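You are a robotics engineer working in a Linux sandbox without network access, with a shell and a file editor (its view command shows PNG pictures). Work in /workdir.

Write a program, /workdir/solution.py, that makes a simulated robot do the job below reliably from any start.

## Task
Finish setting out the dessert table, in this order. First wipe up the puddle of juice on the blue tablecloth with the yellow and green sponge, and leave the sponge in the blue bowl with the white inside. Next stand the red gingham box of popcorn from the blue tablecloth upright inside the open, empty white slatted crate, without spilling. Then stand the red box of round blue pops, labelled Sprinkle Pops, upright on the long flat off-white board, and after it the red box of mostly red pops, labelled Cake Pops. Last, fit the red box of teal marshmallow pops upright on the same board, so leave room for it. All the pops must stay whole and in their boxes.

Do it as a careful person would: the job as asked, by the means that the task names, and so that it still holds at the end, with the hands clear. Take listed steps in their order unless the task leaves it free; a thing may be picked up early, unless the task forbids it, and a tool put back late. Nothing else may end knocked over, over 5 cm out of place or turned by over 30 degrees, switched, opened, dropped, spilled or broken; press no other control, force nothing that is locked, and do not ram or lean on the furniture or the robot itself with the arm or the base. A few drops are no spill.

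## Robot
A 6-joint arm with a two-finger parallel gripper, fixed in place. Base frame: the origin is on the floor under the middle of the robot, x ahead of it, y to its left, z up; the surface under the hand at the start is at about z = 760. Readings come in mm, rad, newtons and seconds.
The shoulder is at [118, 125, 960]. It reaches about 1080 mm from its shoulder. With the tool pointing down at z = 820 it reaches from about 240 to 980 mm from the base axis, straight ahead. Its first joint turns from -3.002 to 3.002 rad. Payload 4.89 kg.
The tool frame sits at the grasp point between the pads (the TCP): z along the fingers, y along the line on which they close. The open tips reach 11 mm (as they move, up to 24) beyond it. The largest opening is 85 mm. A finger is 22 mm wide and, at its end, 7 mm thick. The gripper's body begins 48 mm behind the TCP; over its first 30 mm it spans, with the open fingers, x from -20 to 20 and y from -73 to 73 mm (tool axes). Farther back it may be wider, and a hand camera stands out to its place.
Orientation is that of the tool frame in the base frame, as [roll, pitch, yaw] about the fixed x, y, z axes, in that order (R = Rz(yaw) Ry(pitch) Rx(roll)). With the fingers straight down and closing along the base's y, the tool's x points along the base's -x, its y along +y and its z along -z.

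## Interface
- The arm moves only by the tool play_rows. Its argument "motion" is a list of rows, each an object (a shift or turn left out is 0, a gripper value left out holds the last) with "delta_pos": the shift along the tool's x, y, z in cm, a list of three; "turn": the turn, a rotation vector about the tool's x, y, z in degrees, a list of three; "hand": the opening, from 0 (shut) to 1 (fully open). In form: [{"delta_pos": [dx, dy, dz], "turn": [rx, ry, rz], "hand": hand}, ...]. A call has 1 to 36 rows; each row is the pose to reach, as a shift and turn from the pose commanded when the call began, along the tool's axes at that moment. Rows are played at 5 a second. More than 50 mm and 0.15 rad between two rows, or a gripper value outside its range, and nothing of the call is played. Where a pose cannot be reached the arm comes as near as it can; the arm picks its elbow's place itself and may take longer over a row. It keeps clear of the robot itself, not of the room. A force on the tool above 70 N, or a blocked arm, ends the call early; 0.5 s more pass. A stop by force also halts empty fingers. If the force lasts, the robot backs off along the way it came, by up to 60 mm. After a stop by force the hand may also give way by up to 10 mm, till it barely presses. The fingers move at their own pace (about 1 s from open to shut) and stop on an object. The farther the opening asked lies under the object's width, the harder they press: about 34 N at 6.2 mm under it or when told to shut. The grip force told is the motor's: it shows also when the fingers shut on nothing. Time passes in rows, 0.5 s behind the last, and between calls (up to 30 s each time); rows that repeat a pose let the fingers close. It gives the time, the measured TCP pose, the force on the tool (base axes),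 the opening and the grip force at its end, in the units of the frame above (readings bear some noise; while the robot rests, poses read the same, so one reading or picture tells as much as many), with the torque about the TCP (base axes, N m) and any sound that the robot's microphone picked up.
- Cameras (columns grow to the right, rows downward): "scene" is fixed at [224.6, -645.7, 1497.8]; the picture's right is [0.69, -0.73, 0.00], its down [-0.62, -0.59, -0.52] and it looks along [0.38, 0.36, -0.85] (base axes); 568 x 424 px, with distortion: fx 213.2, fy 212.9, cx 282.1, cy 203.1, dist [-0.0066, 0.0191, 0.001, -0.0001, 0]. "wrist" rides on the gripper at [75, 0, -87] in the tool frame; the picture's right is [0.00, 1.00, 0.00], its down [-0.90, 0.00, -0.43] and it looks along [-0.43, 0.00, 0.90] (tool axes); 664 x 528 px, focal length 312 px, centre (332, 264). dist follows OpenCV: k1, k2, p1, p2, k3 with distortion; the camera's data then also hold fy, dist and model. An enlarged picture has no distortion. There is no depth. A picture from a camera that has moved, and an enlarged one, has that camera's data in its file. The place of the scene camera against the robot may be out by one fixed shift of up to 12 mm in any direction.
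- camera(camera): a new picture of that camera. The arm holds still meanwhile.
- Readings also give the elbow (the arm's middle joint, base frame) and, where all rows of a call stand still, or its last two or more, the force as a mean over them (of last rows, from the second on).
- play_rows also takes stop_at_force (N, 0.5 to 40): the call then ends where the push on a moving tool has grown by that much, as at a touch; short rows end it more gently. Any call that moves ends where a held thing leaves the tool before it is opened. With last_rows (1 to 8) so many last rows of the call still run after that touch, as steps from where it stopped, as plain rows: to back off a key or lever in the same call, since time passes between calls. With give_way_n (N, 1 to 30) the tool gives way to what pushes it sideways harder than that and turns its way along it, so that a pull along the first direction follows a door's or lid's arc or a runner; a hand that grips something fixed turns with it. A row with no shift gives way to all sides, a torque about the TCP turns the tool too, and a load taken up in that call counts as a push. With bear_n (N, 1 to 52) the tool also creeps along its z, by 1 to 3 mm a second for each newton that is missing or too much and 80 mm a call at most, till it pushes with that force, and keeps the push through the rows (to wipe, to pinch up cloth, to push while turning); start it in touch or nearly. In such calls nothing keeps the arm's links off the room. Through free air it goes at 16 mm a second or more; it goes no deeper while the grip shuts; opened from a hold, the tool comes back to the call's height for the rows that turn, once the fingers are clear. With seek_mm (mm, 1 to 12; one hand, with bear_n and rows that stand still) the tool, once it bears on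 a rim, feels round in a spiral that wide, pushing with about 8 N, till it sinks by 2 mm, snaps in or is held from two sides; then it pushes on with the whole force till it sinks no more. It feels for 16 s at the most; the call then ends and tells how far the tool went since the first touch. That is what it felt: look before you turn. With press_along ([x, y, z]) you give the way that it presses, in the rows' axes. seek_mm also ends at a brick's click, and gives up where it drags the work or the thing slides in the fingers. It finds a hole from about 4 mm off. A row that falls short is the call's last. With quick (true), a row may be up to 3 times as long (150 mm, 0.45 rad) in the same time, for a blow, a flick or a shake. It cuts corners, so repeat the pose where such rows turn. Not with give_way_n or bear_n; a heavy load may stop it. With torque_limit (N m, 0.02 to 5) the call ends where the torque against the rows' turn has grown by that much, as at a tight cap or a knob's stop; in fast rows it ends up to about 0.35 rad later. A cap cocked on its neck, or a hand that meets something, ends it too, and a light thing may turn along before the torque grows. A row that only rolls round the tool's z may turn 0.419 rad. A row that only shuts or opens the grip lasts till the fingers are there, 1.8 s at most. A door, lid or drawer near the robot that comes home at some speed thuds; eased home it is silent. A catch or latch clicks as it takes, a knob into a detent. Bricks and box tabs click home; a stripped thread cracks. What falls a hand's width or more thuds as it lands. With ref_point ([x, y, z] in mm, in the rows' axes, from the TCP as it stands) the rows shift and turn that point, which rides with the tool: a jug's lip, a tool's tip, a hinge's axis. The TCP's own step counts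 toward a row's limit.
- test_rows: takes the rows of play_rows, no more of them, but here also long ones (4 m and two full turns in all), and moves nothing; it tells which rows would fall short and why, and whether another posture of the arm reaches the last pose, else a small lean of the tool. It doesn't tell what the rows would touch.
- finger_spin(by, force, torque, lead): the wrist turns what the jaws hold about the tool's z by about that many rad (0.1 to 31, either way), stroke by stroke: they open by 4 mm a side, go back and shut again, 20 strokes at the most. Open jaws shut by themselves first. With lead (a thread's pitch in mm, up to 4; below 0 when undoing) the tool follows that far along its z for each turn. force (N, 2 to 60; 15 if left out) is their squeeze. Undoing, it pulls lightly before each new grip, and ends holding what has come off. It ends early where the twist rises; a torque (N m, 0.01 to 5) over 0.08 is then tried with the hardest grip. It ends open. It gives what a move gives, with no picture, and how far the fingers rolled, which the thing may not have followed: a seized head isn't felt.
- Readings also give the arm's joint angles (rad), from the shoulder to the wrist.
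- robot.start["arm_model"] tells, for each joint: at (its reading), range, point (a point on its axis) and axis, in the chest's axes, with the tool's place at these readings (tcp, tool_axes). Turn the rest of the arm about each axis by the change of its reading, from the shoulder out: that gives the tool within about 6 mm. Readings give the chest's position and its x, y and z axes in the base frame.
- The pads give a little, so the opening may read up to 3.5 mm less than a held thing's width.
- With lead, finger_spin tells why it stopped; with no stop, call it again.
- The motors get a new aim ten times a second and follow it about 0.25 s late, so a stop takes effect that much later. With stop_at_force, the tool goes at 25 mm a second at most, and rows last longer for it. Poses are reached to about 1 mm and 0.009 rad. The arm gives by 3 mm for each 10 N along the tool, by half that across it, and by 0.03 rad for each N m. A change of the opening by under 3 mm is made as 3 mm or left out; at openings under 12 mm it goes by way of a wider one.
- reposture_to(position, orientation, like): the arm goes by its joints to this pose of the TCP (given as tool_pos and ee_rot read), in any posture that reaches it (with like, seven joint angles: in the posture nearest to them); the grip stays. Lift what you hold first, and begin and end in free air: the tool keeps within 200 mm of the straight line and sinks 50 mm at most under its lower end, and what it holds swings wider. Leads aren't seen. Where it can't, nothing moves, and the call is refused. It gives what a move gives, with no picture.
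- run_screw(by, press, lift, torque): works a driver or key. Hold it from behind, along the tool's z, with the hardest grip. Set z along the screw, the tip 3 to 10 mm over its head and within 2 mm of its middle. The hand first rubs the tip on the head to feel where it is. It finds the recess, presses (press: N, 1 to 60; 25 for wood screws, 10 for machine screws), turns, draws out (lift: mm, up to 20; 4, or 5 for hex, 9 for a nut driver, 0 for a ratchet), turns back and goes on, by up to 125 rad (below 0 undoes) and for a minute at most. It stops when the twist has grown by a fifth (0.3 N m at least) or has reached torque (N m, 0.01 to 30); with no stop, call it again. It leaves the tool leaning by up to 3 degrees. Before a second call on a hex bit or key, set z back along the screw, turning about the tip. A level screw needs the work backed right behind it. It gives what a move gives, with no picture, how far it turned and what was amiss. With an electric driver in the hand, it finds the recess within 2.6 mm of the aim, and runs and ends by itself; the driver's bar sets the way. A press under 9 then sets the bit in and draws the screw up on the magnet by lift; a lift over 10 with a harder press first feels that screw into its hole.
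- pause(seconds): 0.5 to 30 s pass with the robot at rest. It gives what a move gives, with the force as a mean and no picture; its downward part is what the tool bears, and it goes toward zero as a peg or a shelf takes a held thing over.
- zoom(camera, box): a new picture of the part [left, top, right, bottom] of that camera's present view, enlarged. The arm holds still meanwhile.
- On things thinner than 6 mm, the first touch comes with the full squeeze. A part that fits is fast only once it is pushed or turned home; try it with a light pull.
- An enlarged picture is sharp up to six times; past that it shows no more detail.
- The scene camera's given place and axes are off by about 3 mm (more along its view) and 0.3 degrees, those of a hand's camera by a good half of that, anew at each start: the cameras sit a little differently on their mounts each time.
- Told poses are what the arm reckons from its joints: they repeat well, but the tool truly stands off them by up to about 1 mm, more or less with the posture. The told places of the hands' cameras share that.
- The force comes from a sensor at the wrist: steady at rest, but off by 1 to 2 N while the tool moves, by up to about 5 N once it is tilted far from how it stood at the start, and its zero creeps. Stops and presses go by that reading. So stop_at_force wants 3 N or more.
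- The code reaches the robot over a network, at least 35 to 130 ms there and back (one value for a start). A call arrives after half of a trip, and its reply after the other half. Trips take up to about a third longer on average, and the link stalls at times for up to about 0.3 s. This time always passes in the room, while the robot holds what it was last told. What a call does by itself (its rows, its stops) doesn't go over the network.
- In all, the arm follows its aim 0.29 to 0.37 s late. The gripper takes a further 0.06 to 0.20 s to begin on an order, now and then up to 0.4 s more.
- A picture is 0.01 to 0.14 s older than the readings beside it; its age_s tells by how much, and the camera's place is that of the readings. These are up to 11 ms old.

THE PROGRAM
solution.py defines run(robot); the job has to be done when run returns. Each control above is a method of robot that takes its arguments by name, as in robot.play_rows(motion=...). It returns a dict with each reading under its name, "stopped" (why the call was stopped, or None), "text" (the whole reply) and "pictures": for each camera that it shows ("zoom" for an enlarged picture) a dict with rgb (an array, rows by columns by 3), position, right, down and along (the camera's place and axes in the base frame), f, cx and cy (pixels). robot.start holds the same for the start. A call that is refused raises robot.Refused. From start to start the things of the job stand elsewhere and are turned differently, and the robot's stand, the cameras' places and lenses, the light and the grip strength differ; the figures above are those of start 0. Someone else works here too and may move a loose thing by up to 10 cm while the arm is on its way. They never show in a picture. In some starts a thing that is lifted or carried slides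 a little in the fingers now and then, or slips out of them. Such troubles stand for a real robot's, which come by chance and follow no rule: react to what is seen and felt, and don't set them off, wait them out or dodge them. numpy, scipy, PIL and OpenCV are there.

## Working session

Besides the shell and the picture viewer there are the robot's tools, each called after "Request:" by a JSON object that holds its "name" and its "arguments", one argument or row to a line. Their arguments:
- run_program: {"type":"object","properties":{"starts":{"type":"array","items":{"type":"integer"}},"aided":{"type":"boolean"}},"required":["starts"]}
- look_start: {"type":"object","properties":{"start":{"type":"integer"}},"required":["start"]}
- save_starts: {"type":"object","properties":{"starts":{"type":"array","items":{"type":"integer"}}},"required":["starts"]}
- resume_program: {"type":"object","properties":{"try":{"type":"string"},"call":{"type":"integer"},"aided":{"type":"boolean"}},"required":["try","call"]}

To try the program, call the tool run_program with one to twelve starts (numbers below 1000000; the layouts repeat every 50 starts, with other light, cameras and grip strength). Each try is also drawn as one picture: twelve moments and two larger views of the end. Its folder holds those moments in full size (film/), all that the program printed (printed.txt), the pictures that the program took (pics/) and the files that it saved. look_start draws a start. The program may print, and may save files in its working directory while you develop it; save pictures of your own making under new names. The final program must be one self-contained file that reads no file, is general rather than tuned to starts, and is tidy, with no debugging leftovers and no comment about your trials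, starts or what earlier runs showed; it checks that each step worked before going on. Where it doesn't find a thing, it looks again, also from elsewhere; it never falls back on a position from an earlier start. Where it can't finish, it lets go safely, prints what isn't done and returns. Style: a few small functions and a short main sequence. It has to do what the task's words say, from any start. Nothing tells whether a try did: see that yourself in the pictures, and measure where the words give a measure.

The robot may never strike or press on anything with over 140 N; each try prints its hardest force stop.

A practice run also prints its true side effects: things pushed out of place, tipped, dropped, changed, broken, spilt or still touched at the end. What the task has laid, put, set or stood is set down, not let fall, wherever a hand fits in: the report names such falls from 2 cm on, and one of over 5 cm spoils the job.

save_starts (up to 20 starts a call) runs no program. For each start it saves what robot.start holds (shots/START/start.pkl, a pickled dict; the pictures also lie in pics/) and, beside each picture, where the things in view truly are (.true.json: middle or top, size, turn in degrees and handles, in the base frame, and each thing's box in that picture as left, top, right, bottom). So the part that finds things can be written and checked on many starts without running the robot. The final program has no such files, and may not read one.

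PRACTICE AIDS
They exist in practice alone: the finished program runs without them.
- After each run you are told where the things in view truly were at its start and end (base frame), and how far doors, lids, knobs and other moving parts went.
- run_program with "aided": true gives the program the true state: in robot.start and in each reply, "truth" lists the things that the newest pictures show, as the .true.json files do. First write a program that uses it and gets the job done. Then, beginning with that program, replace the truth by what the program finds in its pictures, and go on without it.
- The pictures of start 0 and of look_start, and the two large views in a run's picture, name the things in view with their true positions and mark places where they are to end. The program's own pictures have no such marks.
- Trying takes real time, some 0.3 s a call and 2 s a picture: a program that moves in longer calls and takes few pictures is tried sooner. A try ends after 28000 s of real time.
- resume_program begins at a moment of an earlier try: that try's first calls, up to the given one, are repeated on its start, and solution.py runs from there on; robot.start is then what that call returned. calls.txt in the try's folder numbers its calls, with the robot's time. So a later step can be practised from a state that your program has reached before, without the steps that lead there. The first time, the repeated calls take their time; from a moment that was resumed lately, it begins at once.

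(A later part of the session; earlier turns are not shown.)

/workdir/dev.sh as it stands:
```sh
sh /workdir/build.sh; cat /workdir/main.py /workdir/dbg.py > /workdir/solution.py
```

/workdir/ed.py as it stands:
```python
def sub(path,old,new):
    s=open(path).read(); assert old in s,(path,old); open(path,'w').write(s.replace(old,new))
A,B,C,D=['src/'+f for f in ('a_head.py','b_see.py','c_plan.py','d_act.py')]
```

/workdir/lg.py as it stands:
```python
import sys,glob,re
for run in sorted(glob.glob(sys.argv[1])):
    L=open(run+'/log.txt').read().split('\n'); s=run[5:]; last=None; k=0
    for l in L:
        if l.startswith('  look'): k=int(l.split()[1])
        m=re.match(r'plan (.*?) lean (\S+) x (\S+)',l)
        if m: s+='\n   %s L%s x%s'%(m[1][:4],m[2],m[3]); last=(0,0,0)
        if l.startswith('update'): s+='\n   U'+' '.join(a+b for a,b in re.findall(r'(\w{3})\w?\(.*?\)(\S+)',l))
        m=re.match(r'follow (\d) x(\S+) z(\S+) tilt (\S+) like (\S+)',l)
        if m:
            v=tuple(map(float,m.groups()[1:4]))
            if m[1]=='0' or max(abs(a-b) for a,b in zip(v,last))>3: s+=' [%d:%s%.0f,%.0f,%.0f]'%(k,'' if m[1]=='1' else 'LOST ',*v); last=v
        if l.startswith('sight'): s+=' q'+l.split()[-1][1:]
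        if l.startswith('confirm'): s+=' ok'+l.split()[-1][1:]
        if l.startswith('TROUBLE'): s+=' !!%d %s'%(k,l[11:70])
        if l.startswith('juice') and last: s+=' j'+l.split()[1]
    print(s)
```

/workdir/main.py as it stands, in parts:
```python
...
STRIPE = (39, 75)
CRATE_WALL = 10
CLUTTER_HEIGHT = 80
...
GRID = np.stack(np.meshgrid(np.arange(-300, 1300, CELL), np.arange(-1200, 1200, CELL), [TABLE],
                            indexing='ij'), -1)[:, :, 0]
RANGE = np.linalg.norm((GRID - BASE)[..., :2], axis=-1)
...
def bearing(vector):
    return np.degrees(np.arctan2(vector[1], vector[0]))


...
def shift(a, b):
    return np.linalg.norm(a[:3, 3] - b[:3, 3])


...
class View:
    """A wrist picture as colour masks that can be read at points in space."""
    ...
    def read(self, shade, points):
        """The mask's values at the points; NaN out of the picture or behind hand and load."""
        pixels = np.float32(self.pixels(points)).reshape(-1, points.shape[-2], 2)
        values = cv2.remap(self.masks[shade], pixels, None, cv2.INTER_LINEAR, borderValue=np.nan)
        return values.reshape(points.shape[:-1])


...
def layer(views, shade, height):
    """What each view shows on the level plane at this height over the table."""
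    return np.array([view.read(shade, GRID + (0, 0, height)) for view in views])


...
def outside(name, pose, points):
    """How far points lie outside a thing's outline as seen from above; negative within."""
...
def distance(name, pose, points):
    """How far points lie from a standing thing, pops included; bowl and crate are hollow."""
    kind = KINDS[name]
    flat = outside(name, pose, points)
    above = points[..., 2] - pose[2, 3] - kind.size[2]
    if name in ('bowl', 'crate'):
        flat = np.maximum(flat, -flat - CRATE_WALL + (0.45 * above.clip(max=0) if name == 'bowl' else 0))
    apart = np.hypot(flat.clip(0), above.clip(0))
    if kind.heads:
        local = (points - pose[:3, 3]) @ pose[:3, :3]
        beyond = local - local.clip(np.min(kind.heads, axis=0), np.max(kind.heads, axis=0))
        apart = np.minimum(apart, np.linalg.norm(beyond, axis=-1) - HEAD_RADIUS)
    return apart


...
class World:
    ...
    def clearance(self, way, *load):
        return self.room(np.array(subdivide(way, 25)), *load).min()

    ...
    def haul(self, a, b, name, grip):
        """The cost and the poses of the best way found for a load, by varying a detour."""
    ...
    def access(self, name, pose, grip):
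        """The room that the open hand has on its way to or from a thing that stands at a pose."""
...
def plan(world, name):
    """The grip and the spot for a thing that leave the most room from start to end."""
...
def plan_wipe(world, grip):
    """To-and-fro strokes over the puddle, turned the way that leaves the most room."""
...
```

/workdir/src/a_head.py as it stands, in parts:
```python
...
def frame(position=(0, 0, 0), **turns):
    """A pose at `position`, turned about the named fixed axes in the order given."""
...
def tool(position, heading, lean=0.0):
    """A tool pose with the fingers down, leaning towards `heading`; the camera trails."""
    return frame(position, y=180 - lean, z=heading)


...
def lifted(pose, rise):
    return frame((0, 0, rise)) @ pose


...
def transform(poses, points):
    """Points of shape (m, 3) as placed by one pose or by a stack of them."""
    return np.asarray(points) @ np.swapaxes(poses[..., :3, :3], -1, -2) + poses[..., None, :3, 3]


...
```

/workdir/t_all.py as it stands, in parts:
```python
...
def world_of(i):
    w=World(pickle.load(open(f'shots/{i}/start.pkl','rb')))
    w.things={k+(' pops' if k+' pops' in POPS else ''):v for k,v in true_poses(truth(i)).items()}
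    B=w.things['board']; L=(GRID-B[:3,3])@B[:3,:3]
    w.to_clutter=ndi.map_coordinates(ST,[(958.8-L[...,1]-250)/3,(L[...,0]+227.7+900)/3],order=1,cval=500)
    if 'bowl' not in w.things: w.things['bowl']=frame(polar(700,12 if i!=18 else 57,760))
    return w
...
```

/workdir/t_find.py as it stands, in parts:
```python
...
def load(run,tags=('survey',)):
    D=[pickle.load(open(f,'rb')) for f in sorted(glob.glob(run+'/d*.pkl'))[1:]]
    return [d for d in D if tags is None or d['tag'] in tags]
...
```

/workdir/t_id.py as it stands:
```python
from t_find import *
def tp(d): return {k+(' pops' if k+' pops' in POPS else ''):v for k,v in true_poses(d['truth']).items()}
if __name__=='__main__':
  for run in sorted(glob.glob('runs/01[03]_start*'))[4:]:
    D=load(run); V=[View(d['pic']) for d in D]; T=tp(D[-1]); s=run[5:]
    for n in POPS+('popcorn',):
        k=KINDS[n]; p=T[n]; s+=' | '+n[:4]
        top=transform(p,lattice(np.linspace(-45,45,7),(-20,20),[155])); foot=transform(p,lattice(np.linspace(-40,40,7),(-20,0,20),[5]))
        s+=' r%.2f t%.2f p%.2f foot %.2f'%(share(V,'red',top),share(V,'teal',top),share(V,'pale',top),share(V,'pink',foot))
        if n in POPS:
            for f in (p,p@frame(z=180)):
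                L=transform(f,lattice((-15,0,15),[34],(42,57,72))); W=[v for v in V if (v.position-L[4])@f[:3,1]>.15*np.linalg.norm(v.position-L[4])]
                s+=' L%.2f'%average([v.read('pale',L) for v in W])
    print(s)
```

Request:
{"name": "run_program", "arguments": {
  "starts": [401,402,405,407,408,410,412,413,415,416]
}}

```text
start 401: the program ran to its end; ended at 394 s after 177 calls; force stops 0; side effects: none; picture: runs/022_start401/film.png
truly, at the start (base frame, mm): sponge middle [290.0, -344.0, 776.0]; spare bowl top [617.0, 43.0, 768.0], turned -38.0 degrees; gingham popcorn box middle [71.0, -494.0, 842.0], turned 117.0 degrees; sprinkle pop box middle [615.0, -403.0, 816.0], turned -135.0 degrees; long white board middle [839.0, -517.0, 764.0], turned -135.0 degrees; cake pop box middle [707.0, -240.0, 816.0], turned -135.0 degrees; marshmallow pop box middle [403.0, -403.0, 816.0], turned -135.0 degrees; serving bowl middle [617.0, 43.0, 810.0], turned -38.0 degrees; red cake pop middle [730.0, -197.0, 861.0], turned -136.0 degrees; red cake pop middle [700.0, -227.0, 855.0], turned -135.0 degrees; red cake pop middle [747.0, -224.0, 862.0], turned -134.0 degrees; red cake pop middle [722.0, -249.0, 864.0], turned -135.0 degrees; blue sprinkle cake pop middle [697.0, -274.0, 863.0], turned -136.0 degrees
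truly, at the end (base frame, mm): sponge middle [614.0, 42.0, 784.0]; gingham popcorn box middle [574.0, -829.0, 848.0], turned -66.0 degrees; sprinkle pop box middle [756.0, -603.0, 825.0], turned 134.0 degrees; long white board middle [839.0, -517.0, 764.0], turned -135.0 degrees; cake pop box middle [922.0, -435.0, 825.0], turned 135.0 degrees; marshmallow pop box middle [839.0, -518.0, 825.0], turned 134.0 degrees; blue sprinkle cake pop middle [728.0, -606.0, 882.0], turned 133.0 degrees; blue sprinkle cake pop middle [749.0, -629.0, 883.0], turned 134.0 degrees; blue sprinkle cake pop middle [747.0, -573.0, 873.0], turned 134.0 degrees; blue sprinkle cake pop middle [770.0, -651.0, 884.0], turned 135.0 degrees; chocolate cake pop middle [770.0, -597.0, 869.0], turned 134.0 degrees; marshmallow pop middle [802.0, -502.0, 874.0], turned 134.0 degrees; marshmallow pop middle [817.0, -518.0, 877.0], turned 135.0 degrees; marshmallow pop middle [833.0, -534.0, 874.0], turned 135.0 degrees; marshmallow pop middle [814.0, -473.0, 873.0], turned 136.0 degrees; wrapped sailboat biscuit middle [595.0, -645.0, 831.0], turned -168.0 degrees
The dessert table is set out.

start 402: the program ran to its end; ended at 363 s after 167 calls; force stops 0; side effects: none; picture: runs/022_start402/film.png
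truly, at the start (base frame, mm): sponge middle [277.0, -317.0, 776.0]; spare bowl top [691.0, 128.0, 768.0], turned 140.0 degrees; gingham popcorn box middle [115.0, -542.0, 842.0], turned -148.0 degrees; right popcorn crate top [577.0, -832.0, 766.0], turned -157.0 degrees; sprinkle pop box middle [615.0, -403.0, 816.0], turned -135.0 degrees; long white board middle [839.0, -517.0, 764.0], turned -135.0 degrees; cake pop box middle [707.0, -240.0, 816.0], turned -135.0 degrees; marshmallow pop box middle [403.0, -403.0, 816.0], turned -135.0 degrees; blue sprinkle cake pop middle [697.0, -274.0, 863.0], turned -136.0 degrees; blue sprinkle cake pop middle [663.0, -388.0, 875.0], turned -134.0 degrees; chocolate cake pop middle [609.0, -389.0, 860.0], turned -135.0 degrees; blue sprinkle cake pop middle [642.0, -409.0, 874.0], turned -135.0 degrees; blue sprinkle cake pop middle [585.0, -413.0, 864.0], turned -134.0 degrees; red cake pop middle [722.0, -249.0, 864.0], turned -135.0 degrees; red cake pop middle [700.0, -227.0, 855.0], turned -135.0 degrees; blue sprinkle cake pop middle [619.0, -432.0, 873.0], turned -135.0 degrees
truly, at the end (base frame, mm): sponge middle [692.0, 123.0, 785.0]; gingham popcorn box middle [496.0, -865.0, 848.0], turned -68.0 degrees; right popcorn crate top [577.0, -832.0, 766.0], turned -157.0 degrees; sprinkle pop box middle [759.0, -601.0, 825.0], turned 134.0 degrees; long white board middle [839.0, -517.0, 764.0], turned -135.0 degrees; cake pop box middle [927.0, -434.0, 825.0], turned 136.0 degrees; marshmallow pop box middle [844.0, -517.0, 825.0], turned 135.0 degrees; blue sprinkle cake pop middle [731.0, -604.0, 882.0], turned 133.0 degrees; blue sprinkle cake pop middle [753.0, -627.0, 883.0], turned 134.0 degrees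; blue sprinkle cake pop middle [750.0, -571.0, 873.0], turned 135.0 degrees; blue sprinkle cake pop middle [774.0, -649.0, 884.0], turned 135.0 degrees; chocolate cake pop middle [773.0, -595.0, 869.0], turned 133.0 degrees; marshmallow pop middle [807.0, -502.0, 874.0], turned 134.0 degrees; marshmallow pop middle [822.0, -518.0, 877.0], turned 136.0 degrees; marshmallow pop middle [819.0, -473.0, 873.0], turned 136.0 degrees; marshmallow pop middle [838.0, -533.0, 874.0], turned 135.0 degrees
truly, parts that move: right medium pinwheel vanes turns from 0 (shut) to 360 (open) degrees: 0 at the start, 0 to 0 on the way, 0 at the end
The dessert table is set out.

start 405: the program ran to its end; ended at 381 s after 172 calls; force stops 0; side effects: none; picture: runs/022_start405/film.png
truly, at the start (base frame, mm): sponge middle [262.0, -352.0, 776.0]; spare bowl top [648.0, 88.0, 768.0], turned -45.0 degrees; gingham popcorn box middle [108.0, -439.0, 842.0], turned -60.0 degrees; sprinkle pop box middle [651.0, -368.0, 816.0], turned -135.0 degrees; long white board middle [874.0, -482.0, 764.0], turned -135.0 degrees; cake pop box middle [743.0, -205.0, 816.0], turned -135.0 degrees; marshmallow pop box middle [438.0, -368.0, 816.0], turned -135.0 degrees; marshmallow pop middle [439.0, -389.0, 868.0], turned -135.0 degrees; marshmallow pop middle [426.0, -359.0, 865.0], turned -135.0 degrees; marshmallow pop middle [455.0, -373.0, 866.0], turned -135.0 degrees; marshmallow pop middle [443.0, -343.0, 864.0], turned -135.0 degrees; marshmallow pop middle [471.0, -356.0, 862.0], turned -134.0 degrees; marshmallow pop middle [423.0, -405.0, 865.0], turned -136.0 degrees; marshmallow pop middle [460.0, -327.0, 859.0], turned -136.0 degrees; marshmallow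 pop middle [394.0, -392.0, 864.0], turned -134.0 degrees; marshmallow pop middle [411.0, -375.0, 859.0], turned -134.0 degrees
truly, at the end (base frame, mm): sponge middle [648.0, 84.0, 784.0]; gingham popcorn box middle [696.0, -758.0, 848.0], turned 114.0 degrees; right popcorn crate top [612.0, -797.0, 766.0], turned -157.0 degrees; sprinkle pop box middle [792.0, -565.0, 825.0], turned 135.0 degrees; long white board middle [874.0, -482.0, 764.0], turned -135.0 degrees; cake pop box middle [959.0, -399.0, 825.0], turned 135.0 degrees; marshmallow pop box middle [875.0, -482.0, 825.0], turned 135.0 degrees; blue sprinkle cake pop middle [763.0, -570.0, 882.0], turned 135.0 degrees; blue sprinkle cake pop middle [785.0, -592.0, 883.0], turned 135.0 degrees; blue sprinkle cake pop middle [782.0, -535.0, 873.0], turned 143.0 degrees; blue sprinkle cake pop middle [807.0, -613.0, 884.0], turned 136.0 degrees; chocolate cake pop middle [805.0, -559.0, 869.0], turned 135.0 degrees; marshmallow pop middle [838.0, -467.0, 874.0], turned 135.0 degrees; marshmallow pop middle [854.0, -483.0, 877.0], turned 136.0 degrees; marshmallow pop middle [870.0, -499.0, 874.0], turned 136.0 degrees; marshmallow pop middle [850.0, -438.0, 873.0], turned 137.0 degrees
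truly, parts that move: right large pinwheel vanes turns from 0 (shut) to 360 (open) degrees: -0 at the start, -0 to -0 on the way, -0 at the end
The dessert table is set out.

start 407: the program ran to its end; ended at 382 s after 178 calls; force stops 0; side effects: none; picture: runs/022_start407/film.png
truly, at the start (base frame, mm): sponge middle [269.0, -288.0, 776.0]; spare bowl top [721.0, 28.0, 768.0], turned -135.0 degrees; gingham popcorn box middle [79.0, -472.0, 842.0], turned 12.0 degrees; right popcorn crate top [612.0, -868.0, 766.0], turned -157.0 degrees; sprinkle pop box middle [651.0, -438.0, 816.0], turned -135.0 degrees; long white board middle [874.0, -553.0, 764.0], turned -135.0 degrees; cake pop box middle [743.0, -276.0, 816.0], turned -135.0 degrees; marshmallow pop box middle [439.0, -438.0, 816.0], turned -135.0 degrees; marshmallow pop middle [394.0, -463.0, 864.0], turned -134.0 degrees; marshmallow pop middle [411.0, -446.0, 859.0], turned -134.0 degrees; marshmallow pop middle [423.0, -475.0, 865.0], turned -136.0 degrees; marshmallow pop middle [426.0, -430.0, 865.0], turned -135.0 degrees; marshmallow pop middle [439.0, -460.0, 868.0], turned -135.0 degrees; marshmallow pop middle [443.0, -414.0, 864.0], turned -135.0 degrees; marshmallow pop middle [455.0, -444.0, 866.0], turned -135.0 degrees; marshmallow pop middle [460.0, -397.0, 859.0], turned -136.0 degrees
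truly, at the end (base frame, mm): sponge middle [717.0, 34.0, 785.0]; spare bowl top [721.0, 28.0, 768.0], turned -135.0 degrees; gingham popcorn box middle [528.0, -901.0, 848.0], turned 115.0 degrees; right popcorn crate top [612.0, -868.0, 766.0], turned -157.0 degrees; sprinkle pop box middle [793.0, -637.0, 825.0], turned 133.0 degrees; long white board middle [874.0, -553.0, 764.0], turned -135.0 degrees; cake pop box middle [959.0, -469.0, 825.0], turned 134.0 degrees; marshmallow pop box middle [874.0, -551.0, 825.0], turned 135.0 degrees; blue sprinkle cake pop middle [764.0, -640.0, 882.0], turned 133.0 degrees; blue sprinkle cake pop middle [784.0, -607.0, 873.0], turned 145.0 degrees; blue sprinkle cake pop middle [785.0, -663.0, 883.0], turned 133.0 degrees; marshmallow pop middle [837.0, -536.0, 874.0], turned 135.0 degrees; blue sprinkle cake pop middle [806.0, -686.0, 884.0], turned 134.0 degrees; chocolate cake pop middle [806.0, -631.0, 869.0], turned 133.0 degrees; marshmallow pop middle [853.0, -552.0, 877.0], turned 136.0 degrees; marshmallow pop middle [849.0, -507.0, 873.0], turned 135.0 degrees
truly, parts that move: right medium pinwheel vanes turns from 0 (shut) to 360 (open) degrees: 0 at the start, 0 to 0 on the way, 0 at the end
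The dessert table is set out.

start 408: the program ran to its end; ended at 365 s after 163 calls; force stops 0; side effects: none; picture: runs/022_start408/film.png
truly, at the start (base frame, mm): sponge middle [272.0, -265.0, 776.0]; spare bowl top [583.0, -3.0, 768.0], turned -135.0 degrees; gingham popcorn box middle [28.0, -471.0, 842.0], turned -129.0 degrees; sprinkle pop box middle [580.0, -438.0, 816.0], turned -135.0 degrees; long white board middle [803.0, -553.0, 764.0], turned -135.0 degrees; cake pop box middle [672.0, -276.0, 816.0], turned -135.0 degrees; marshmallow pop box middle [368.0, -438.0, 816.0], turned -135.0 degrees; red cake pop middle [694.0, -233.0, 861.0], turned -136.0 degrees; red cake pop middle [665.0, -263.0, 855.0], turned -135.0 degrees; red cake pop middle [712.0, -259.0, 862.0], turned -134.0 degrees; red cake pop middle [686.0, -285.0, 864.0], turned -135.0 degrees; blue sprinkle cake pop middle [661.0, -310.0, 863.0], turned -136.0 degrees; serving bowl middle [583.0, -3.0, 810.0], turned -135.0 degrees; blue sprinkle cake pop middle [628.0, -423.0, 875.0], turned -134.0 degrees; chocolate cake pop middle [573.0, -425.0, 860.0], turned -135.0 degrees; marshmallow pop middle [389.0, -397.0, 859.0], turned -136.0 degrees
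truly, at the end (base frame, mm): sponge middle [584.0, -5.0, 784.0]; gingham popcorn box middle [457.0, -898.0, 848.0], turned -66.0 degrees; right popcorn crate top [541.0, -868.0, 766.0], turned -157.0 degrees; sprinkle pop box middle [722.0, -634.0, 825.0], turned 135.0 degrees; long white board middle [803.0, -553.0, 764.0], turned -135.0 degrees; cake pop box middle [889.0, -467.0, 825.0], turned 135.0 degrees; marshmallow pop box middle [805.0, -550.0, 825.0], turned 135.0 degrees; blue sprinkle cake pop middle [694.0, -638.0, 882.0], turned 135.0 degrees; blue sprinkle cake pop middle [716.0, -660.0, 883.0], turned 136.0 degrees; blue sprinkle cake pop middle [712.0, -604.0, 873.0], turned 141.0 degrees; blue sprinkle cake pop middle [738.0, -682.0, 884.0], turned 137.0 degrees; chocolate cake pop middle [736.0, -627.0, 869.0], turned 135.0 degrees; marshmallow pop middle [768.0, -535.0, 874.0], turned 135.0 degrees; marshmallow pop middle [784.0, -551.0, 877.0], turned 136.0 degrees; marshmallow pop middle [780.0, -506.0, 873.0], turned 136.0 degrees; marshmallow pop middle [800.0, -567.0, 874.0], turned 136.0 degrees
truly, parts that move: right medium pinwheel vanes turns from 0 (shut) to 360 (open) degrees: 0 at the start, 0 to 0 on the way, 0 at the end
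The dessert table is set out.

start 410: the program ran to its end; ended at 370 s after 167 calls; force stops 0; side effects: none; picture: runs/022_start410/film.png
truly, at the start (base frame, mm): sponge middle [330.0, -153.0, 776.0]; spare bowl top [686.0, 64.0, 768.0], turned -135.0 degrees; gingham popcorn box middle [172.0, -422.0, 842.0], turned -141.0 degrees; sprinkle pop box middle [615.0, -403.0, 816.0], turned -135.0 degrees; long white board middle [839.0, -517.0, 764.0], turned -135.0 degrees; cake pop box middle [707.0, -240.0, 816.0], turned -135.0 degrees; marshmallow pop box middle [403.0, -403.0, 816.0], turned -135.0 degrees; marshmallow pop middle [425.0, -362.0, 859.0], turned -136.0 degrees; marshmallow pop middle [407.0, -378.0, 864.0], turned -135.0 degrees; marshmallow pop middle [436.0, -392.0, 862.0], turned -134.0 degrees; marshmallow pop middle [420.0, -408.0, 866.0], turned -135.0 degrees; marshmallow pop middle [391.0, -395.0, 865.0], turned -135.0 degrees; marshmallow pop middle [404.0, -425.0, 868.0], turned -135.0 degrees; marshmallow pop middle [376.0, -411.0, 859.0], turned -134.0 degrees; blue sprinkle cake pop middle [585.0, -413.0, 864.0], turned -134.0 degrees; chocolate cake pop middle [609.0, -389.0, 860.0], turned -135.0 degrees
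truly, at the end (base frame, mm): sponge middle [684.0, 65.0, 784.0]; gingham popcorn box middle [493.0, -865.0, 848.0], turned -67.0 degrees; right popcorn crate top [577.0, -832.0, 766.0], turned -157.0 degrees; sprinkle pop box middle [754.0, -600.0, 825.0], turned 135.0 degrees; long white board middle [839.0, -517.0, 764.0], turned -135.0 degrees; cake pop box middle [920.0, -432.0, 825.0], turned 135.0 degrees; marshmallow pop box middle [833.0, -513.0, 825.0], turned 135.0 degrees; blue sprinkle cake pop middle [725.0, -604.0, 882.0], turned 135.0 degrees; blue sprinkle cake pop middle [747.0, -627.0, 883.0], turned 135.0 degrees; blue sprinkle cake pop middle [744.0, -570.0, 873.0], turned 135.0 degrees; blue sprinkle cake pop middle [769.0, -648.0, 884.0], turned 136.0 degrees; chocolate cake pop middle [767.0, -594.0, 869.0], turned 135.0 degrees; marshmallow pop middle [796.0, -497.0, 874.0], turned 134.0 degrees; marshmallow pop middle [812.0, -514.0, 877.0], turned 135.0 degrees; marshmallow pop middle [828.0, -529.0, 874.0], turned 135.0 degrees; marshmallow pop middle [808.0, -468.0, 873.0], turned 136.0 degrees
truly, parts that move: right medium pinwheel vanes turns from 0 (shut) to 360 (open) degrees: 0 at the start, 0 to 0 on the way, 0 at the end
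The dessert table is set out.

start 412: the program ran to its end; ended at 450 s after 205 calls; force stops 0; side effects: none; picture: runs/022_start412/film.png
truly, at the start (base frame, mm): sponge middle [331.0, -252.0, 776.0]; spare bowl top [618.0, -28.0, 768.0], turned -44.0 degrees; gingham popcorn box middle [183.0, -561.0, 842.0], turned -2.0 degrees; sprinkle pop box middle [651.0, -438.0, 816.0], turned -135.0 degrees; long white board middle [874.0, -553.0, 764.0], turned -135.0 degrees; cake pop box middle [743.0, -276.0, 816.0], turned -135.0 degrees; marshmallow pop box middle [439.0, -438.0, 816.0], turned -135.0 degrees; serving bowl middle [618.0, -28.0, 810.0], turned -44.0 degrees; red cake pop middle [765.0, -233.0, 861.0], turned -136.0 degrees; red cake pop middle [736.0, -263.0, 855.0], turned -135.0 degrees; red cake pop middle [782.0, -259.0, 862.0], turned -134.0 degrees; red cake pop middle [757.0, -285.0, 864.0], turned -135.0 degrees; blue sprinkle cake pop middle [732.0, -310.0, 863.0], turned -136.0 degrees
truly, at the end (base frame, mm): sponge middle [620.0, -27.0, 784.0]; gingham popcorn box middle [535.0, -902.0, 848.0], turned 114.0 degrees; right popcorn crate top [612.0, -868.0, 766.0], turned -157.0 degrees; sprinkle pop box middle [794.0, -635.0, 825.0], turned 136.0 degrees; long white board middle [874.0, -553.0, 764.0], turned -135.0 degrees; cake pop box middle [959.0, -467.0, 825.0], turned 137.0 degrees; marshmallow pop box middle [877.0, -552.0, 825.0], turned 136.0 degrees; blue sprinkle cake pop middle [766.0, -640.0, 882.0], turned 135.0 degrees; blue sprinkle cake pop middle [784.0, -606.0, 873.0], turned 137.0 degrees; blue sprinkle cake pop middle [788.0, -662.0, 883.0], turned 136.0 degrees; marshmallow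 pop middle [839.0, -538.0, 874.0], turned 135.0 degrees; blue sprinkle cake pop middle [810.0, -683.0, 884.0], turned 137.0 degrees; chocolate cake pop middle [808.0, -629.0, 869.0], turned 136.0 degrees; marshmallow pop middle [855.0, -553.0, 877.0], turned 139.0 degrees; marshmallow pop middle [851.0, -508.0, 873.0], turned 137.0 degrees; marshmallow pop middle [871.0, -569.0, 874.0], turned 136.0 degrees
truly, parts that move: right medium pinwheel vanes turns from 0 (shut) to 360 (open) degrees: 0 at the start, 0 to 0 on the way, 0 at the end
Looking again: there is no room to wipe.
The dessert table is set out.

start 413: the program ran to its end; ended at 373 s after 169 calls; force stops 0; side effects: none; picture: runs/022_start413/film.png
truly, at the start (base frame, mm): sponge middle [303.0, -246.0, 776.0]; spare bowl top [721.0, 99.0, 768.0], turned -135.0 degrees; gingham popcorn box middle [212.0, -502.0, 842.0], turned 34.0 degrees; sprinkle pop box middle [651.0, -368.0, 816.0], turned -135.0 degrees; long white board middle [874.0, -482.0, 764.0], turned -135.0 degrees; cake pop box middle [743.0, -205.0, 816.0], turned -135.0 degrees; marshmallow pop box middle [438.0, -368.0, 816.0], turned -135.0 degrees; red cake pop middle [765.0, -162.0, 861.0], turned -136.0 degrees; red cake pop middle [736.0, -192.0, 855.0], turned -135.0 degrees; red cake pop middle [757.0, -214.0, 864.0], turned -135.0 degrees; red cake pop middle [782.0, -188.0, 862.0], turned -134.0 degrees; blue sprinkle cake pop middle [732.0, -239.0, 863.0], turned -136.0 degrees; serving bowl middle [721.0, 99.0, 810.0], turned -135.0 degrees; marshmallow pop middle [460.0, -327.0, 859.0], turned -136.0 degrees
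truly, at the end (base frame, mm): sponge middle [721.0, 95.0, 784.0]; gingham popcorn box middle [615.0, -789.0, 848.0], turned 113.0 degrees; sprinkle pop box middle [792.0, -560.0, 825.0], turned 135.0 degrees; long white board middle [874.0, -482.0, 764.0], turned -135.0 degrees; cake pop box middle [962.0, -396.0, 825.0], turned 135.0 degrees; marshmallow pop box middle [876.0, -476.0, 825.0], turned 135.0 degrees; blue sprinkle cake pop middle [764.0, -563.0, 882.0], turned 135.0 degrees; blue sprinkle cake pop middle [786.0, -586.0, 883.0], turned 135.0 degrees; blue sprinkle cake pop middle [782.0, -530.0, 873.0], turned 135.0 degrees; blue sprinkle cake pop middle [807.0, -607.0, 884.0], turned 136.0 degrees; chocolate cake pop middle [805.0, -554.0, 869.0], turned 135.0 degrees; marshmallow pop middle [839.0, -461.0, 874.0], turned 134.0 degrees; marshmallow pop middle [854.0, -477.0, 877.0], turned 135.0 degrees; marshmallow pop middle [871.0, -493.0, 874.0], turned 135.0 degrees; marshmallow pop middle [851.0, -431.0, 873.0], turned 136.0 degrees; wrapped sailboat biscuit middle [631.0, -609.0, 831.0], turned -168.0 degrees
truly, parts that move: right medium pinwheel vanes turns from 0 (shut) to 360 (open) degrees: 0 at the start, 0 to 0 on the way, 0 at the end
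The dessert table is set out.

start 415: the program ran to its end; ended at 370 s after 173 calls; force stops 0; side effects: none; picture: runs/022_start415/film.png
truly, at the start (base frame, mm): sponge middle [513.0, -332.0, 776.0]; spare bowl top [721.0, 28.0, 768.0], turned -135.0 degrees; gingham popcorn box middle [306.0, -398.0, 842.0], turned -51.0 degrees; sprinkle pop box middle [651.0, -438.0, 816.0], turned -135.0 degrees; long white board middle [874.0, -553.0, 764.0], turned -135.0 degrees; cake pop box middle [743.0, -276.0, 816.0], turned -135.0 degrees; marshmallow pop box middle [439.0, -438.0, 816.0], turned -135.0 degrees; red cake pop middle [736.0, -263.0, 855.0], turned -135.0 degrees; blue sprinkle cake pop middle [732.0, -310.0, 863.0], turned -136.0 degrees; marshmallow pop middle [460.0, -397.0, 859.0], turned -136.0 degrees; red cake pop middle [765.0, -233.0, 861.0], turned -136.0 degrees; red cake pop middle [757.0, -285.0, 864.0], turned -135.0 degrees; marshmallow pop middle [443.0, -414.0, 864.0], turned -135.0 degrees; marshmallow pop middle [472.0, -427.0, 862.0], turned -134.0 degrees; red cake pop middle [782.0, -259.0, 862.0], turned -134.0 degrees; chocolate cake pop middle [644.0, -425.0, 860.0], turned -135.0 degrees
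truly, at the end (base frame, mm): sponge middle [721.0, 31.0, 784.0]; spare bowl top [721.0, 28.0, 768.0], turned -135.0 degrees; gingham popcorn box middle [525.0, -896.0, 848.0], turned -66.0 degrees; right popcorn crate top [612.0, -868.0, 766.0], turned -157.0 degrees; sprinkle pop box middle [789.0, -632.0, 825.0], turned 134.0 degrees; long white board middle [874.0, -553.0, 764.0], turned -135.0 degrees; cake pop box middle [956.0, -466.0, 825.0], turned 135.0 degrees; marshmallow pop box middle [872.0, -548.0, 825.0], turned 135.0 degrees; blue sprinkle cake pop middle [761.0, -636.0, 882.0], turned 134.0 degrees; blue sprinkle cake pop middle [780.0, -602.0, 873.0], turned 144.0 degrees; blue sprinkle cake pop middle [783.0, -659.0, 883.0], turned 134.0 degrees; marshmallow pop middle [835.0, -533.0, 874.0], turned 135.0 degrees; blue sprinkle cake pop middle [804.0, -681.0, 884.0], turned 135.0 degrees; chocolate cake pop middle [803.0, -626.0, 869.0], turned 134.0 degrees; marshmallow pop middle [850.0, -549.0, 877.0], turned 136.0 degrees; marshmallow pop middle [847.0, -504.0, 873.0], turned 137.0 degrees
truly, parts that move: right medium pinwheel vanes turns from 0 (shut) to 360 (open) degrees: 0 at the start, 0 to 0 on the way, 0 at the end
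The dessert table is set out.

start 416: the program ran to its end; ended at 400 s after 184 calls; force stops 0; side effects: none; picture: runs/022_start416/film.png
truly, at the start (base frame, mm): sponge middle [383.0, -92.0, 776.0]; spare bowl top [686.0, 64.0, 768.0], turned -135.0 degrees; gingham popcorn box middle [129.0, -353.0, 842.0], turned -51.0 degrees; sprinkle pop box middle [615.0, -403.0, 816.0], turned -135.0 degrees; long white board middle [839.0, -517.0, 764.0], turned -135.0 degrees; cake pop box middle [707.0, -240.0, 816.0], turned -135.0 degrees; marshmallow pop box middle [403.0, -403.0, 816.0], turned -135.0 degrees; red cake pop middle [700.0, -227.0, 855.0], turned -135.0 degrees; red cake pop middle [730.0, -197.0, 861.0], turned -136.0 degrees; blue sprinkle cake pop middle [697.0, -274.0, 863.0], turned -136.0 degrees; red cake pop middle [722.0, -249.0, 864.0], turned -135.0 degrees; red cake pop middle [747.0, -224.0, 862.0], turned -134.0 degrees; marshmallow pop middle [425.0, -362.0, 859.0], turned -136.0 degrees; chocolate cake pop middle [609.0, -389.0, 860.0], turned -135.0 degrees; blue sprinkle cake pop middle [663.0, -388.0, 875.0], turned -134.0 degrees; marshmallow pop middle [407.0, -378.0, 864.0], turned -135.0 degrees
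truly, at the end (base frame, mm): sponge middle [684.0, 62.0, 784.0]; gingham popcorn box middle [495.0, -860.0, 848.0], turned 114.0 degrees; right popcorn crate top [577.0, -832.0, 766.0], turned -157.0 degrees; sprinkle pop box middle [759.0, -598.0, 825.0], turned 134.0 degrees; long white board middle [839.0, -517.0, 764.0], turned -135.0 degrees; cake pop box middle [925.0, -431.0, 825.0], turned 135.0 degrees; marshmallow pop box middle [838.0, -510.0, 825.0], turned 135.0 degrees; blue sprinkle cake pop middle [730.0, -602.0, 882.0], turned 134.0 degrees; blue sprinkle cake pop middle [752.0, -625.0, 883.0], turned 135.0 degrees; blue sprinkle cake pop middle [750.0, -568.0, 873.0], turned 134.0 degrees; blue sprinkle cake pop middle [774.0, -646.0, 884.0], turned 136.0 degrees; chocolate cake pop middle [773.0, -592.0, 869.0], turned 134.0 degrees; marshmallow pop middle [801.0, -495.0, 874.0], turned 134.0 degrees; marshmallow pop middle [816.0, -511.0, 877.0], turned 135.0 degrees; marshmallow pop middle [832.0, -527.0, 874.0], turned 135.0 degrees; marshmallow pop middle [813.0, -465.0, 873.0], turned 135.0 degrees
truly, parts that move: right medium pinwheel vanes turns from 0 (shut) to 360 (open) degrees: 0 at the start, 0 to 0 on the way, 0 at the end
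The dessert table is set out.
```

```bash
cd /workdir; cp main.py good_022.py; python lg.py 'runs/022_start*' | cut -c1-170 | grep -E "^0|\[|!!|U" | grep -v "popc.*LOST[^[]*ok" ; grep -E "juice|wipe|update" runs/022_start412/log.txt | cut -c1-330
```

```text
022_start401
   Ubow0.77 cra0.73 boa0.50 spo0.82 pop0.47 cak0.45 spr0.52 mar0.56
   cake L55 x-34 q.74 q.83 q.87 [53:0,-0,3] [57:2,-0,8] ok.70
022_start402
   Ubow0.66 cra0.72 boa0.50 spo0.87 pop0.43 cak0.56 spr0.60 mar0.56
022_start405
   Ubow0.74 cra0.72 boa0.54 spo0.87 pop0.53 spr0.58 mar0.60 cak0.61
022_start407
   Ubow0.80 cra0.81 boa0.44 spo0.86 pop0.38 cak0.57 spr0.59 mar0.60
   mars L75 x-34 q.75 q.84 q.88 [66:-0,-4,3] ok.73
022_start408
   Ubow0.77 cra0.73 boa0.52 spo0.85 pop0.41 cak0.55 spr0.59 mar0.58
022_start410
   Ubow0.84 cra0.73 boa0.51 spo0.86 pop0.49 spr0.53 cak0.54 mar0.62
022_start412
   Ubow0.74 cra0.68 boa0.44 spo0.87 pop0.43 spr0.56 cak0.56 mar0.58
   spon L0 x0 q.68 q.78 q.82 !!13 wipe there is no room to wipe j8896
   Ubow0.72 cra0.61 boa0.45 spo0.86 pop0.39 mar0.56 spr0.62 cak0.65
   mars L75 x-34 q.75 q.83 q.87 [82:0,-2,3] ok.71
022_start413
   Ubow0.80 cra0.67 boa0.50 spo0.88 pop0.48 cak0.54 spr0.55 mar0.59
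   spri L45 x-32 q.71 q.79 q.86 [40:0,-0,4] ok.72
   mars L75 x-34 q.75 q.83 q.87 [65:-0,-0,6] ok.73
022_start415
   Ubow0.82 cra0.70 boa0.48 spo0.85 pop0.39 mar0.53 cak0.57 spr0.60
   spri L45 x-32 q.73 q.83 q.86 [43:2,-0,3] ok.73
   cake L55 x-34 q.72 q.82 q.87 [53:0,-0,3] ok.71
022_start416
   Ubow0.84 cra0.71 boa0.55 spo0.86 pop0.35 mar0.52 cak0.55 spr0.56
   cake L55 x-34 q.74 q.83 q.87 [57:0,-0,4] ok.71
juice 9120
update bowl(617 -29 760 0.0)0.74 crat(614 -865 760 23.4)0.68 boar(875 -552 760 44.9)0.44 spon(330 -252 760 132.5)0.87 popc(180 -564 760 -0.4)0.43 spri(650 -439 760 45.8)0.56 cake(745 -277 760 48.2)0.56 mars(439 -439 760 43.2)0.58 puddle 9120
TROUBLE in wipe there is no room to wipe
juice 8896
update bowl(619 -27 760 0.0)0.72 crat(615 -865 760 23.5)0.61 boar(875 -550 760 45.5)0.45 spon(329 -256 760 133.8)0.86 popc(180 -564 760 -1.4)0.39 mars(438 -437 760 45.9)0.56 spri(651 -438 760 45.6)0.62 cake(744 -276 760 45.3)0.65 puddle 8896
juice 0
wipe done t=178
```

View /workdir/runs/022_start412/film.png

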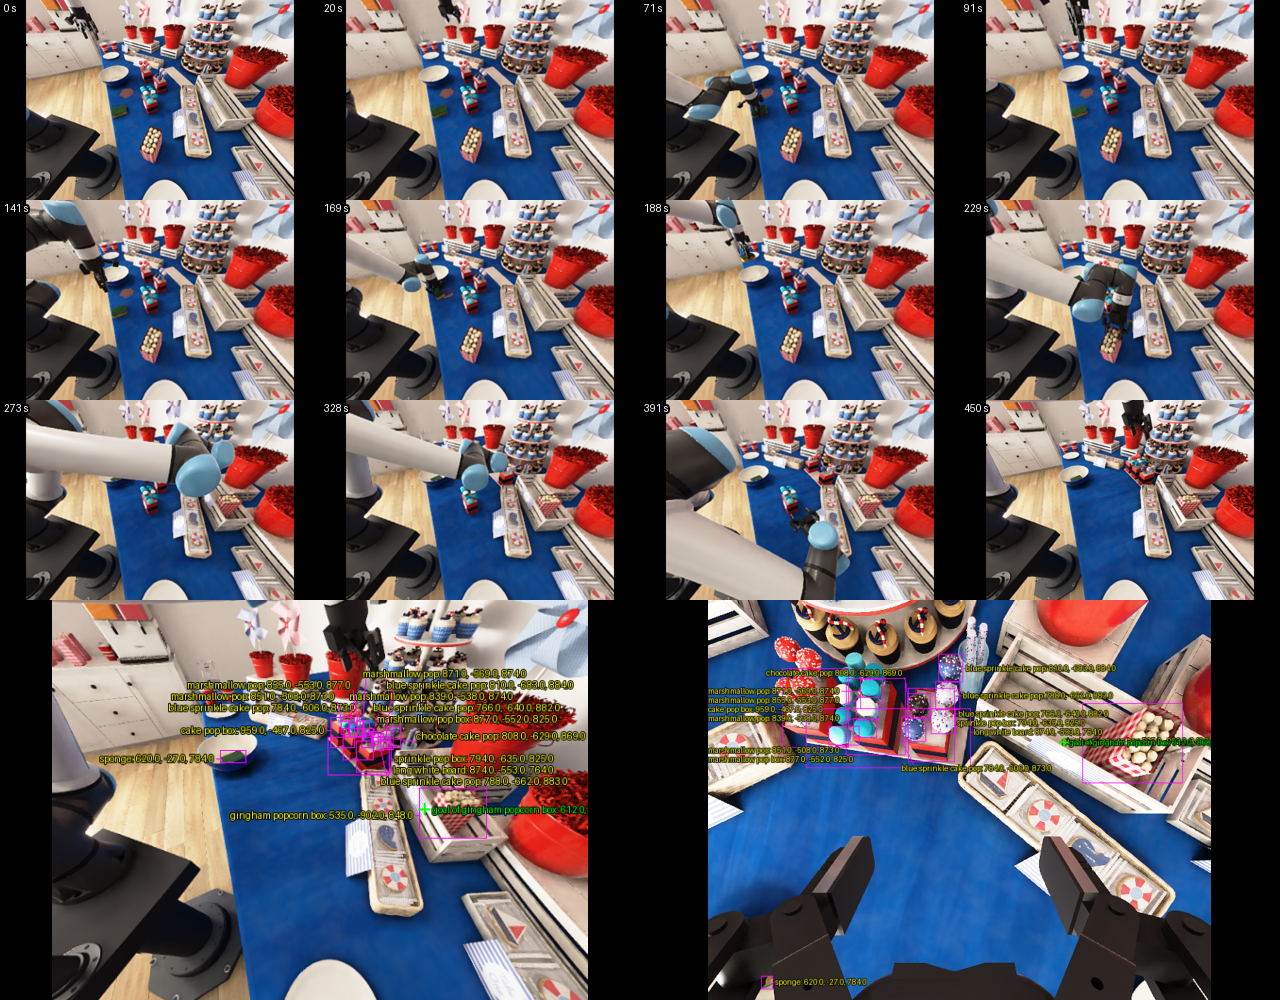

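```bash
cd /workdir; cat > t_wipe.py <<'EOF'
from t_all import *
import main
def puddle_of(i,w):
    st=pickle.load(open(f'shots/{i}/start.pkl','rb')); v=View(st['pictures']['scene'])
    r,g,b=cv2.split(cv2.GaussianBlur(np.float32(st['pictures']['scene']['rgb']),(0,0),0.7)+4)
    v.masks['pink']=np.float32((r>1.05*g)&(r<1.9*g)&(b>0.85*g)&(b<1.5*g))
    ok=(RANGE<800)&(w.to_clutter>10)
    for n,p in w.things.items(): ok&=outside(n,p,GRID)>10
    P=ndimage.binary_opening((layer([v],'pink',0)[0]>.5)&ok,np.ones((5,5))); L,c=ndimage.label(P)
    if not c: return None
    best=None
    for k in range(1,c+1):
        cells=GRID[L==k]; m=cells.mean(0); d=np.linalg.norm(cells-m,axis=1).max(); sc=abs(len(cells)*16-7500)+abs(d-55)*100+np.linalg.norm(m-w.things['sponge'][:3,3])*5
        if best is None or sc<best[0]: best=(sc,m,len(cells)*16)
    return np.linalg.norm(GRID-best[1],axis=-1)<54,best
if __name__=='__main__':
  for i in map(int,sys.argv[1:]):
    w=world_of(i); r=puddle_of(i,w)
    if r is None: print(i,'no puddle'); continue
    w.puddle=r[0]; grip,spot=plan(w,'sponge'); w.things.pop('sponge')
    try: way=plan_wipe(w,grip); c='%.0f len %.0f'%(w.clearance(way,'sponge',grip),shift(way[0],way[1]))
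    except Trouble: c='FAIL'
    print(i,np.int32(r[1][1][:2]),r[1][2],'lean %.0f x%.0f'%(np.degrees(np.arctan2(-grip[2,0],-grip[2,2])),grip[0,3]),c,flush=True)
EOF
python t_wipe.py $(seq 0 24) > o1.txt & python t_wipe.py $(seq 25 49) > o2.txt; wait; paste o1.txt o2.txt | column -t -s$'\t'
```

```text
bash: column: command not found
```

```bash
cd /workdir; paste -d'|' o1.txt o2.txt
```

```text
0 [ 480 -153] 7568 lean 0 x0 70 len 123|25 [ 487 -156] 7648 lean 0 x0 43 len 123
1 [ 481 -153] 8784 lean 0 x0 37 len 121|26 [ 443 -188] 7808 lean 0 x0 62 len 121
2 [ 476 -154] 7472 lean 0 x0 68 len 122|27 [ 457 -191] 7936 lean 20 x18 32 len 122
3 [ 517 -134] 8048 lean 0 x0 61 len 122|28 [ 481 -157] 8128 lean 20 x0 36 len 122
4 [ 514 -180] 7776 lean 0 x0 56 len 120|29 [ 552 -154] 8128 lean 0 x0 62 len 121
5 [ 520 -119] 7376 lean 0 x0 43 len 123|30 [ 447 -195] 7680 lean 0 x0 56 len 121
6 [ 482 -224] 7312 lean -10 x0 54 len 122|31 [ 455 -187] 7728 lean -10 x0 48 len 124
7 [ 514 -195] 7472 lean 0 x0 57 len 121|32 [ 558 -157] 7648 lean 0 x0 67 len 124
8 [ 447 -195] 8688 lean 0 x0 35 len 122|33 [ 480 -159] 8064 lean 0 x0 45 len 121
9 [ 480 -147] 7888 lean 0 x18 63 len 123|34 [ 517 -114] 8208 lean -30 x0 32 len 121
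10 [ 486 -159] 8960 lean -10 x0 60 len 123|35 [ 488 -152] 7840 lean 0 x0 73 len 122
11 [ 481 -150] 8128 lean 0 x0 64 len 121|36 [ 439 -184] 7728 lean 0 x0 64 len 122
12 [ 510 -184] 8064 lean 0 x0 FAIL|37 [ 562 -148] 7168 lean 0 x0 66 len 121
13 [ 521 -123] 7152 lean 0 x0 48 len 123|38 [ 493 -155] 8416 lean 0 x0 28 len 122
14 [ 486 -156] 7520 lean 0 x0 59 len 121|39 [ 484 -160] 7440 lean 0 x0 63 len 123
15 [ 522 -199] 8448 lean 20 x0 46 len 122|40 [ 517 -118] 8752 lean 0 x0 70 len 123
16 [ 481 -150] 7952 lean 0 x0 51 len 120|41 [ 455 -197] 6752 lean 0 x0 50 len 123
17 [ 86 -21] 6128 lean 0 x0 FAIL|42 [ 444 -200] 7440 lean 0 x0 57 len 123
18 [448 280] 7632 lean -20 x0 57 len 122|43 [ 510 -122] 7744 lean 0 x0 61 len 122
19 [ 486 -163] 7600 lean 0 x0 52 len 121|44 [553 -87] 7280 lean 0 x0 54 len 123
20 [ 445 -200] 6944 lean -20 x0 50 len 123|45 [ 472 -226] 7584 lean 0 x0 64 len 121
21 [ 484 -154] 7680 lean 0 x0 58 len 123|46 [ 522 -123] 7648 lean 0 x0 58 len 123
22 [ 508 -187] 8320 lean 0 x0 49 len 123|47 [ 455 -186] 7872 lean 0 x0 63 len 121
23 [ 484 -154] 8656 lean 0 x0 38 len 123|48 [ 515 -121] 7504 lean 0 x0 46 len 123
24 [ 561 -153] 8224 lean -10 x0 53 len 123|49 [ 479 -164] 7584 lean 0 x0 54 len 121
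```

```bash
cd /workdir; cat > t_o.py <<'EOF'
from t_wipe import *
w=world_of(12); things,w.puddle,w.to_clutter=pickle.load(open('runs/022_start412/w009.pkl','rb')); w.things=dict(things); w.things.pop('sponge')
cells=GRID[w.puddle]; print(cells.mean(0),np.ptp(cells,axis=0))
for lean,x in ((0,0),(20,0),(30,0),(40,0),(-20,0),(0,18),(20,-18)):
  grip=tool((x,0,30),0,lean); s='%d %d:'%(lean,x)
  for over,inset in ((8,32),(-8,36),(-18,40)):
    best=(-99,0)
    for yaw in range(0,360,15):
        middle=frame(cells.mean(axis=0),z=yaw); local=transform(np.linalg.inv(middle),cells); low,high=local.min(0),local.max(0)
        way=[middle@frame((x,y,0))@grip for x in (low[0]+inset,high[0]-inset) for y in (low[1]-over,high[1]+over,low[1]-over)]
        best=max(best,(w.clearance([lifted(way[0],60),*way,lifted(way[-1],60)],'sponge',grip),yaw))
    s+='  %.0f@%d'%best
  print(s)
EOF
python t_o.py; grep -A14 "pick done" runs/022_start412/log.txt | grep -E "bear" | head; grep -E "bear" runs/022_start41[23]/log.txt | cut -c1-200
```

```text
[ 517.1 -191.3  760. ] [112. 100.   0.]
0 0:  -2@240  2@240  6@240
20 0:  -2@60  2@60  6@60
30 0:  -2@60  2@60  6@60
40 0:  -12@45  -0@45  4@45
-20 0:  -2@240  2@240  6@240
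0 18:  -2@240  2@240  6@240
20 -18:  -2@60  2@60  6@60
   play 21 None {'bear_n': 6} [ 474.1 -139.5  790.1] F [ 3.7 -1.7  4.9] w 45.5 7.2 
   play 24 None {'bear_n': 6} [ 452.  -174.3  789.9] F [ 3.7 -3.   5.1] w 45.5 7.7 
runs/022_start412/log.txt:   play 21 None {'bear_n': 6} [ 474.1 -139.5  790.1] F [ 3.7 -1.7  4.9] w 45.5 7.2 
runs/022_start412/log.txt:   play 24 None {'bear_n': 6} [ 452.  -174.3  789.9] F [ 3.7 -3.   5.1] w 45.5 7.7 
runs/022_start413/log.txt:   play 20 None {'bear_n': 6} [ 452.3 -123.5  790.9] F [4.8 1.4 5.6] w 44.7 7.5 
runs/022_start413/log.txt:   play 22 None {'bear_n': 6} [ 459.9 -156.2  790.5] F [5.  1.7 5. ] w 44.7 6.9 
```

```bash
cd /workdir; python - <<'EOF'
from ed import *
sub(C,'''        flat = np.maximum(flat, -flat - CRATE_WALL + (0.45 * above.clip(max=0) if name == 'bowl' else 0))
''','''        taper = -above.clip(max=0) if name == 'bowl' else 0
        flat = np.maximum(flat + 0.2 * taper, -flat - WALL - 0.45 * taper)
''')
for f in (A,B,C):
    s=open(f).read(); open(f,'w').write(s.replace('CRATE_WALL','WALL'))
EOF
sh dev.sh; python t_o.py | head -3; cat > t_cr.py <<'EOF'
from t_all import *
import main
sp=main.spots
for i in map(int,sys.argv[1:]):
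    w=world_of(i); w.things['sponge']=w.things['bowl']; s=str(i); n='popcorn'
    for only in (0,1):
        main.spots=lambda w,n:[(c,p) for c,p in sp(w,n) if not only or shift(p,w.things['crate'])<20]
        try: grip,spot=plan(w,n)
        except Trouble: s+=' | FAIL'; continue
        take=w.things[n]@grip; c,way=w.haul(take,spot@grip,n,grip); loc=np.linalg.inv(w.things['crate'])@spot
        s+=' | L%.0f x%.0f at %.0f/%.0f acc %.0f way %.0f in %.0f out %.0f c%.1f'%(np.degrees(np.arctan2(-grip[2,0],-grip[2,2])),grip[0,3],loc[0,3],bearing(loc[:3,0]),w.access(n,w.things[n],grip),w.clearance(way[:-1],n,grip),w.clearance(way[-2:],n,grip),w.access(n,spot,grip),c)
    print(s,flush=True)
EOF
python t_cr.py 0 2 4 6 7 8 9 10 > o1.txt & python t_cr.py 12 14 15 16 18 22 27 44; wait; cat o1.txt
```

```text
[ 517.1 -191.3  760. ] [112. 100.   0.]
0 0:  10@240  10@255  10@255
20 0:  12@45  16@45  20@45
12 | L35 x-31 at -90/-90 acc 60 way 28 in 14 out 30 c5.3 | L35 x-31 at -0/-90 acc 60 way 23 in 14 out 30 c5.7
14 | L45 x-31 at -0/-90 acc 30 way 28 in 14 out 29 c5.7 | L45 x-31 at -0/-90 acc 30 way 28 in 14 out 29 c5.7
15 | L35 x31 at -90/90 acc 36 way 18 in 14 out 30 c6.0 | L35 x31 at -0/90 acc 36 way 23 in 14 out 30 c7.9
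16 | L25 x-5 at -90/-90 acc 52 way 19 in 14 out 46 c5.6 | L25 x-31 at -0/-90 acc 56 way 28 in 14 out 30 c5.5
18 | L25 x-5 at -90/-90 acc 68 way 28 in 14 out 46 c5.6 | L25 x-5 at 0/-90 acc 68 way 28 in 14 out 53 c6.0
22 | L45 x31 at -90/90 acc 54 way 27 in 14 out 29 c5.8 | L45 x31 at -0/90 acc 54 way 28 in 14 out 29 c5.9
27 | L35 x31 at -90/90 acc 14 way 14 in 14 out 30 c5.9 | L35 x31 at -0/90 acc 14 way 14 in 14 out 30 c6.3
44 | L25 x-5 at -90/-90 acc 63 way 28 in 14 out 46 c5.8 | L25 x-5 at 0/-90 acc 63 way 23 in 14 out 47 c6.1
0 | L45 x-31 at -90/-90 acc 20 way 19 in 14 out 29 c5.5 | L45 x-31 at -0/-90 acc 20 way 19 in 14 out 29 c5.8
2 | L25 x5 at -90/90 acc 41 way 20 in 14 out 46 c5.6 | L35 x31 at -0/90 acc 51 way 25 in 14 out 30 c5.7
4 | L35 x31 at -90/90 acc 78 way 23 in 14 out 30 c6.6 | L35 x-31 at -0/-90 acc 34 way 23 in 14 out 30 c7.8
6 | L35 x-31 at -90/-90 acc 6 way 8 in 8 out 30 c9.3 | L35 x-31 at -0/-90 acc 6 way 4 in 4 out 30 c10.4
7 | L35 x-31 at -90/-90 acc 58 way 28 in 14 out 30 c5.4 | L35 x-31 at -0/-90 acc 58 way 23 in 14 out 30 c6.2
8 | L35 x31 at -90/90 acc 44 way 27 in 14 out 30 c5.4 | L35 x31 at -0/90 acc 44 way 21 in 14 out 30 c5.7
9 | L25 x-5 at -90/-90 acc 46 way 20 in 14 out 46 c5.7 | L35 x-31 at -0/-90 acc 49 way 28 in 14 out 30 c5.6
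10 | L25 x5 at -90/90 acc 78 way 20 in 14 out 46 c5.7 | L25 x31 at -0/90 acc 59 way 28 in 14 out 30 c5.6
```

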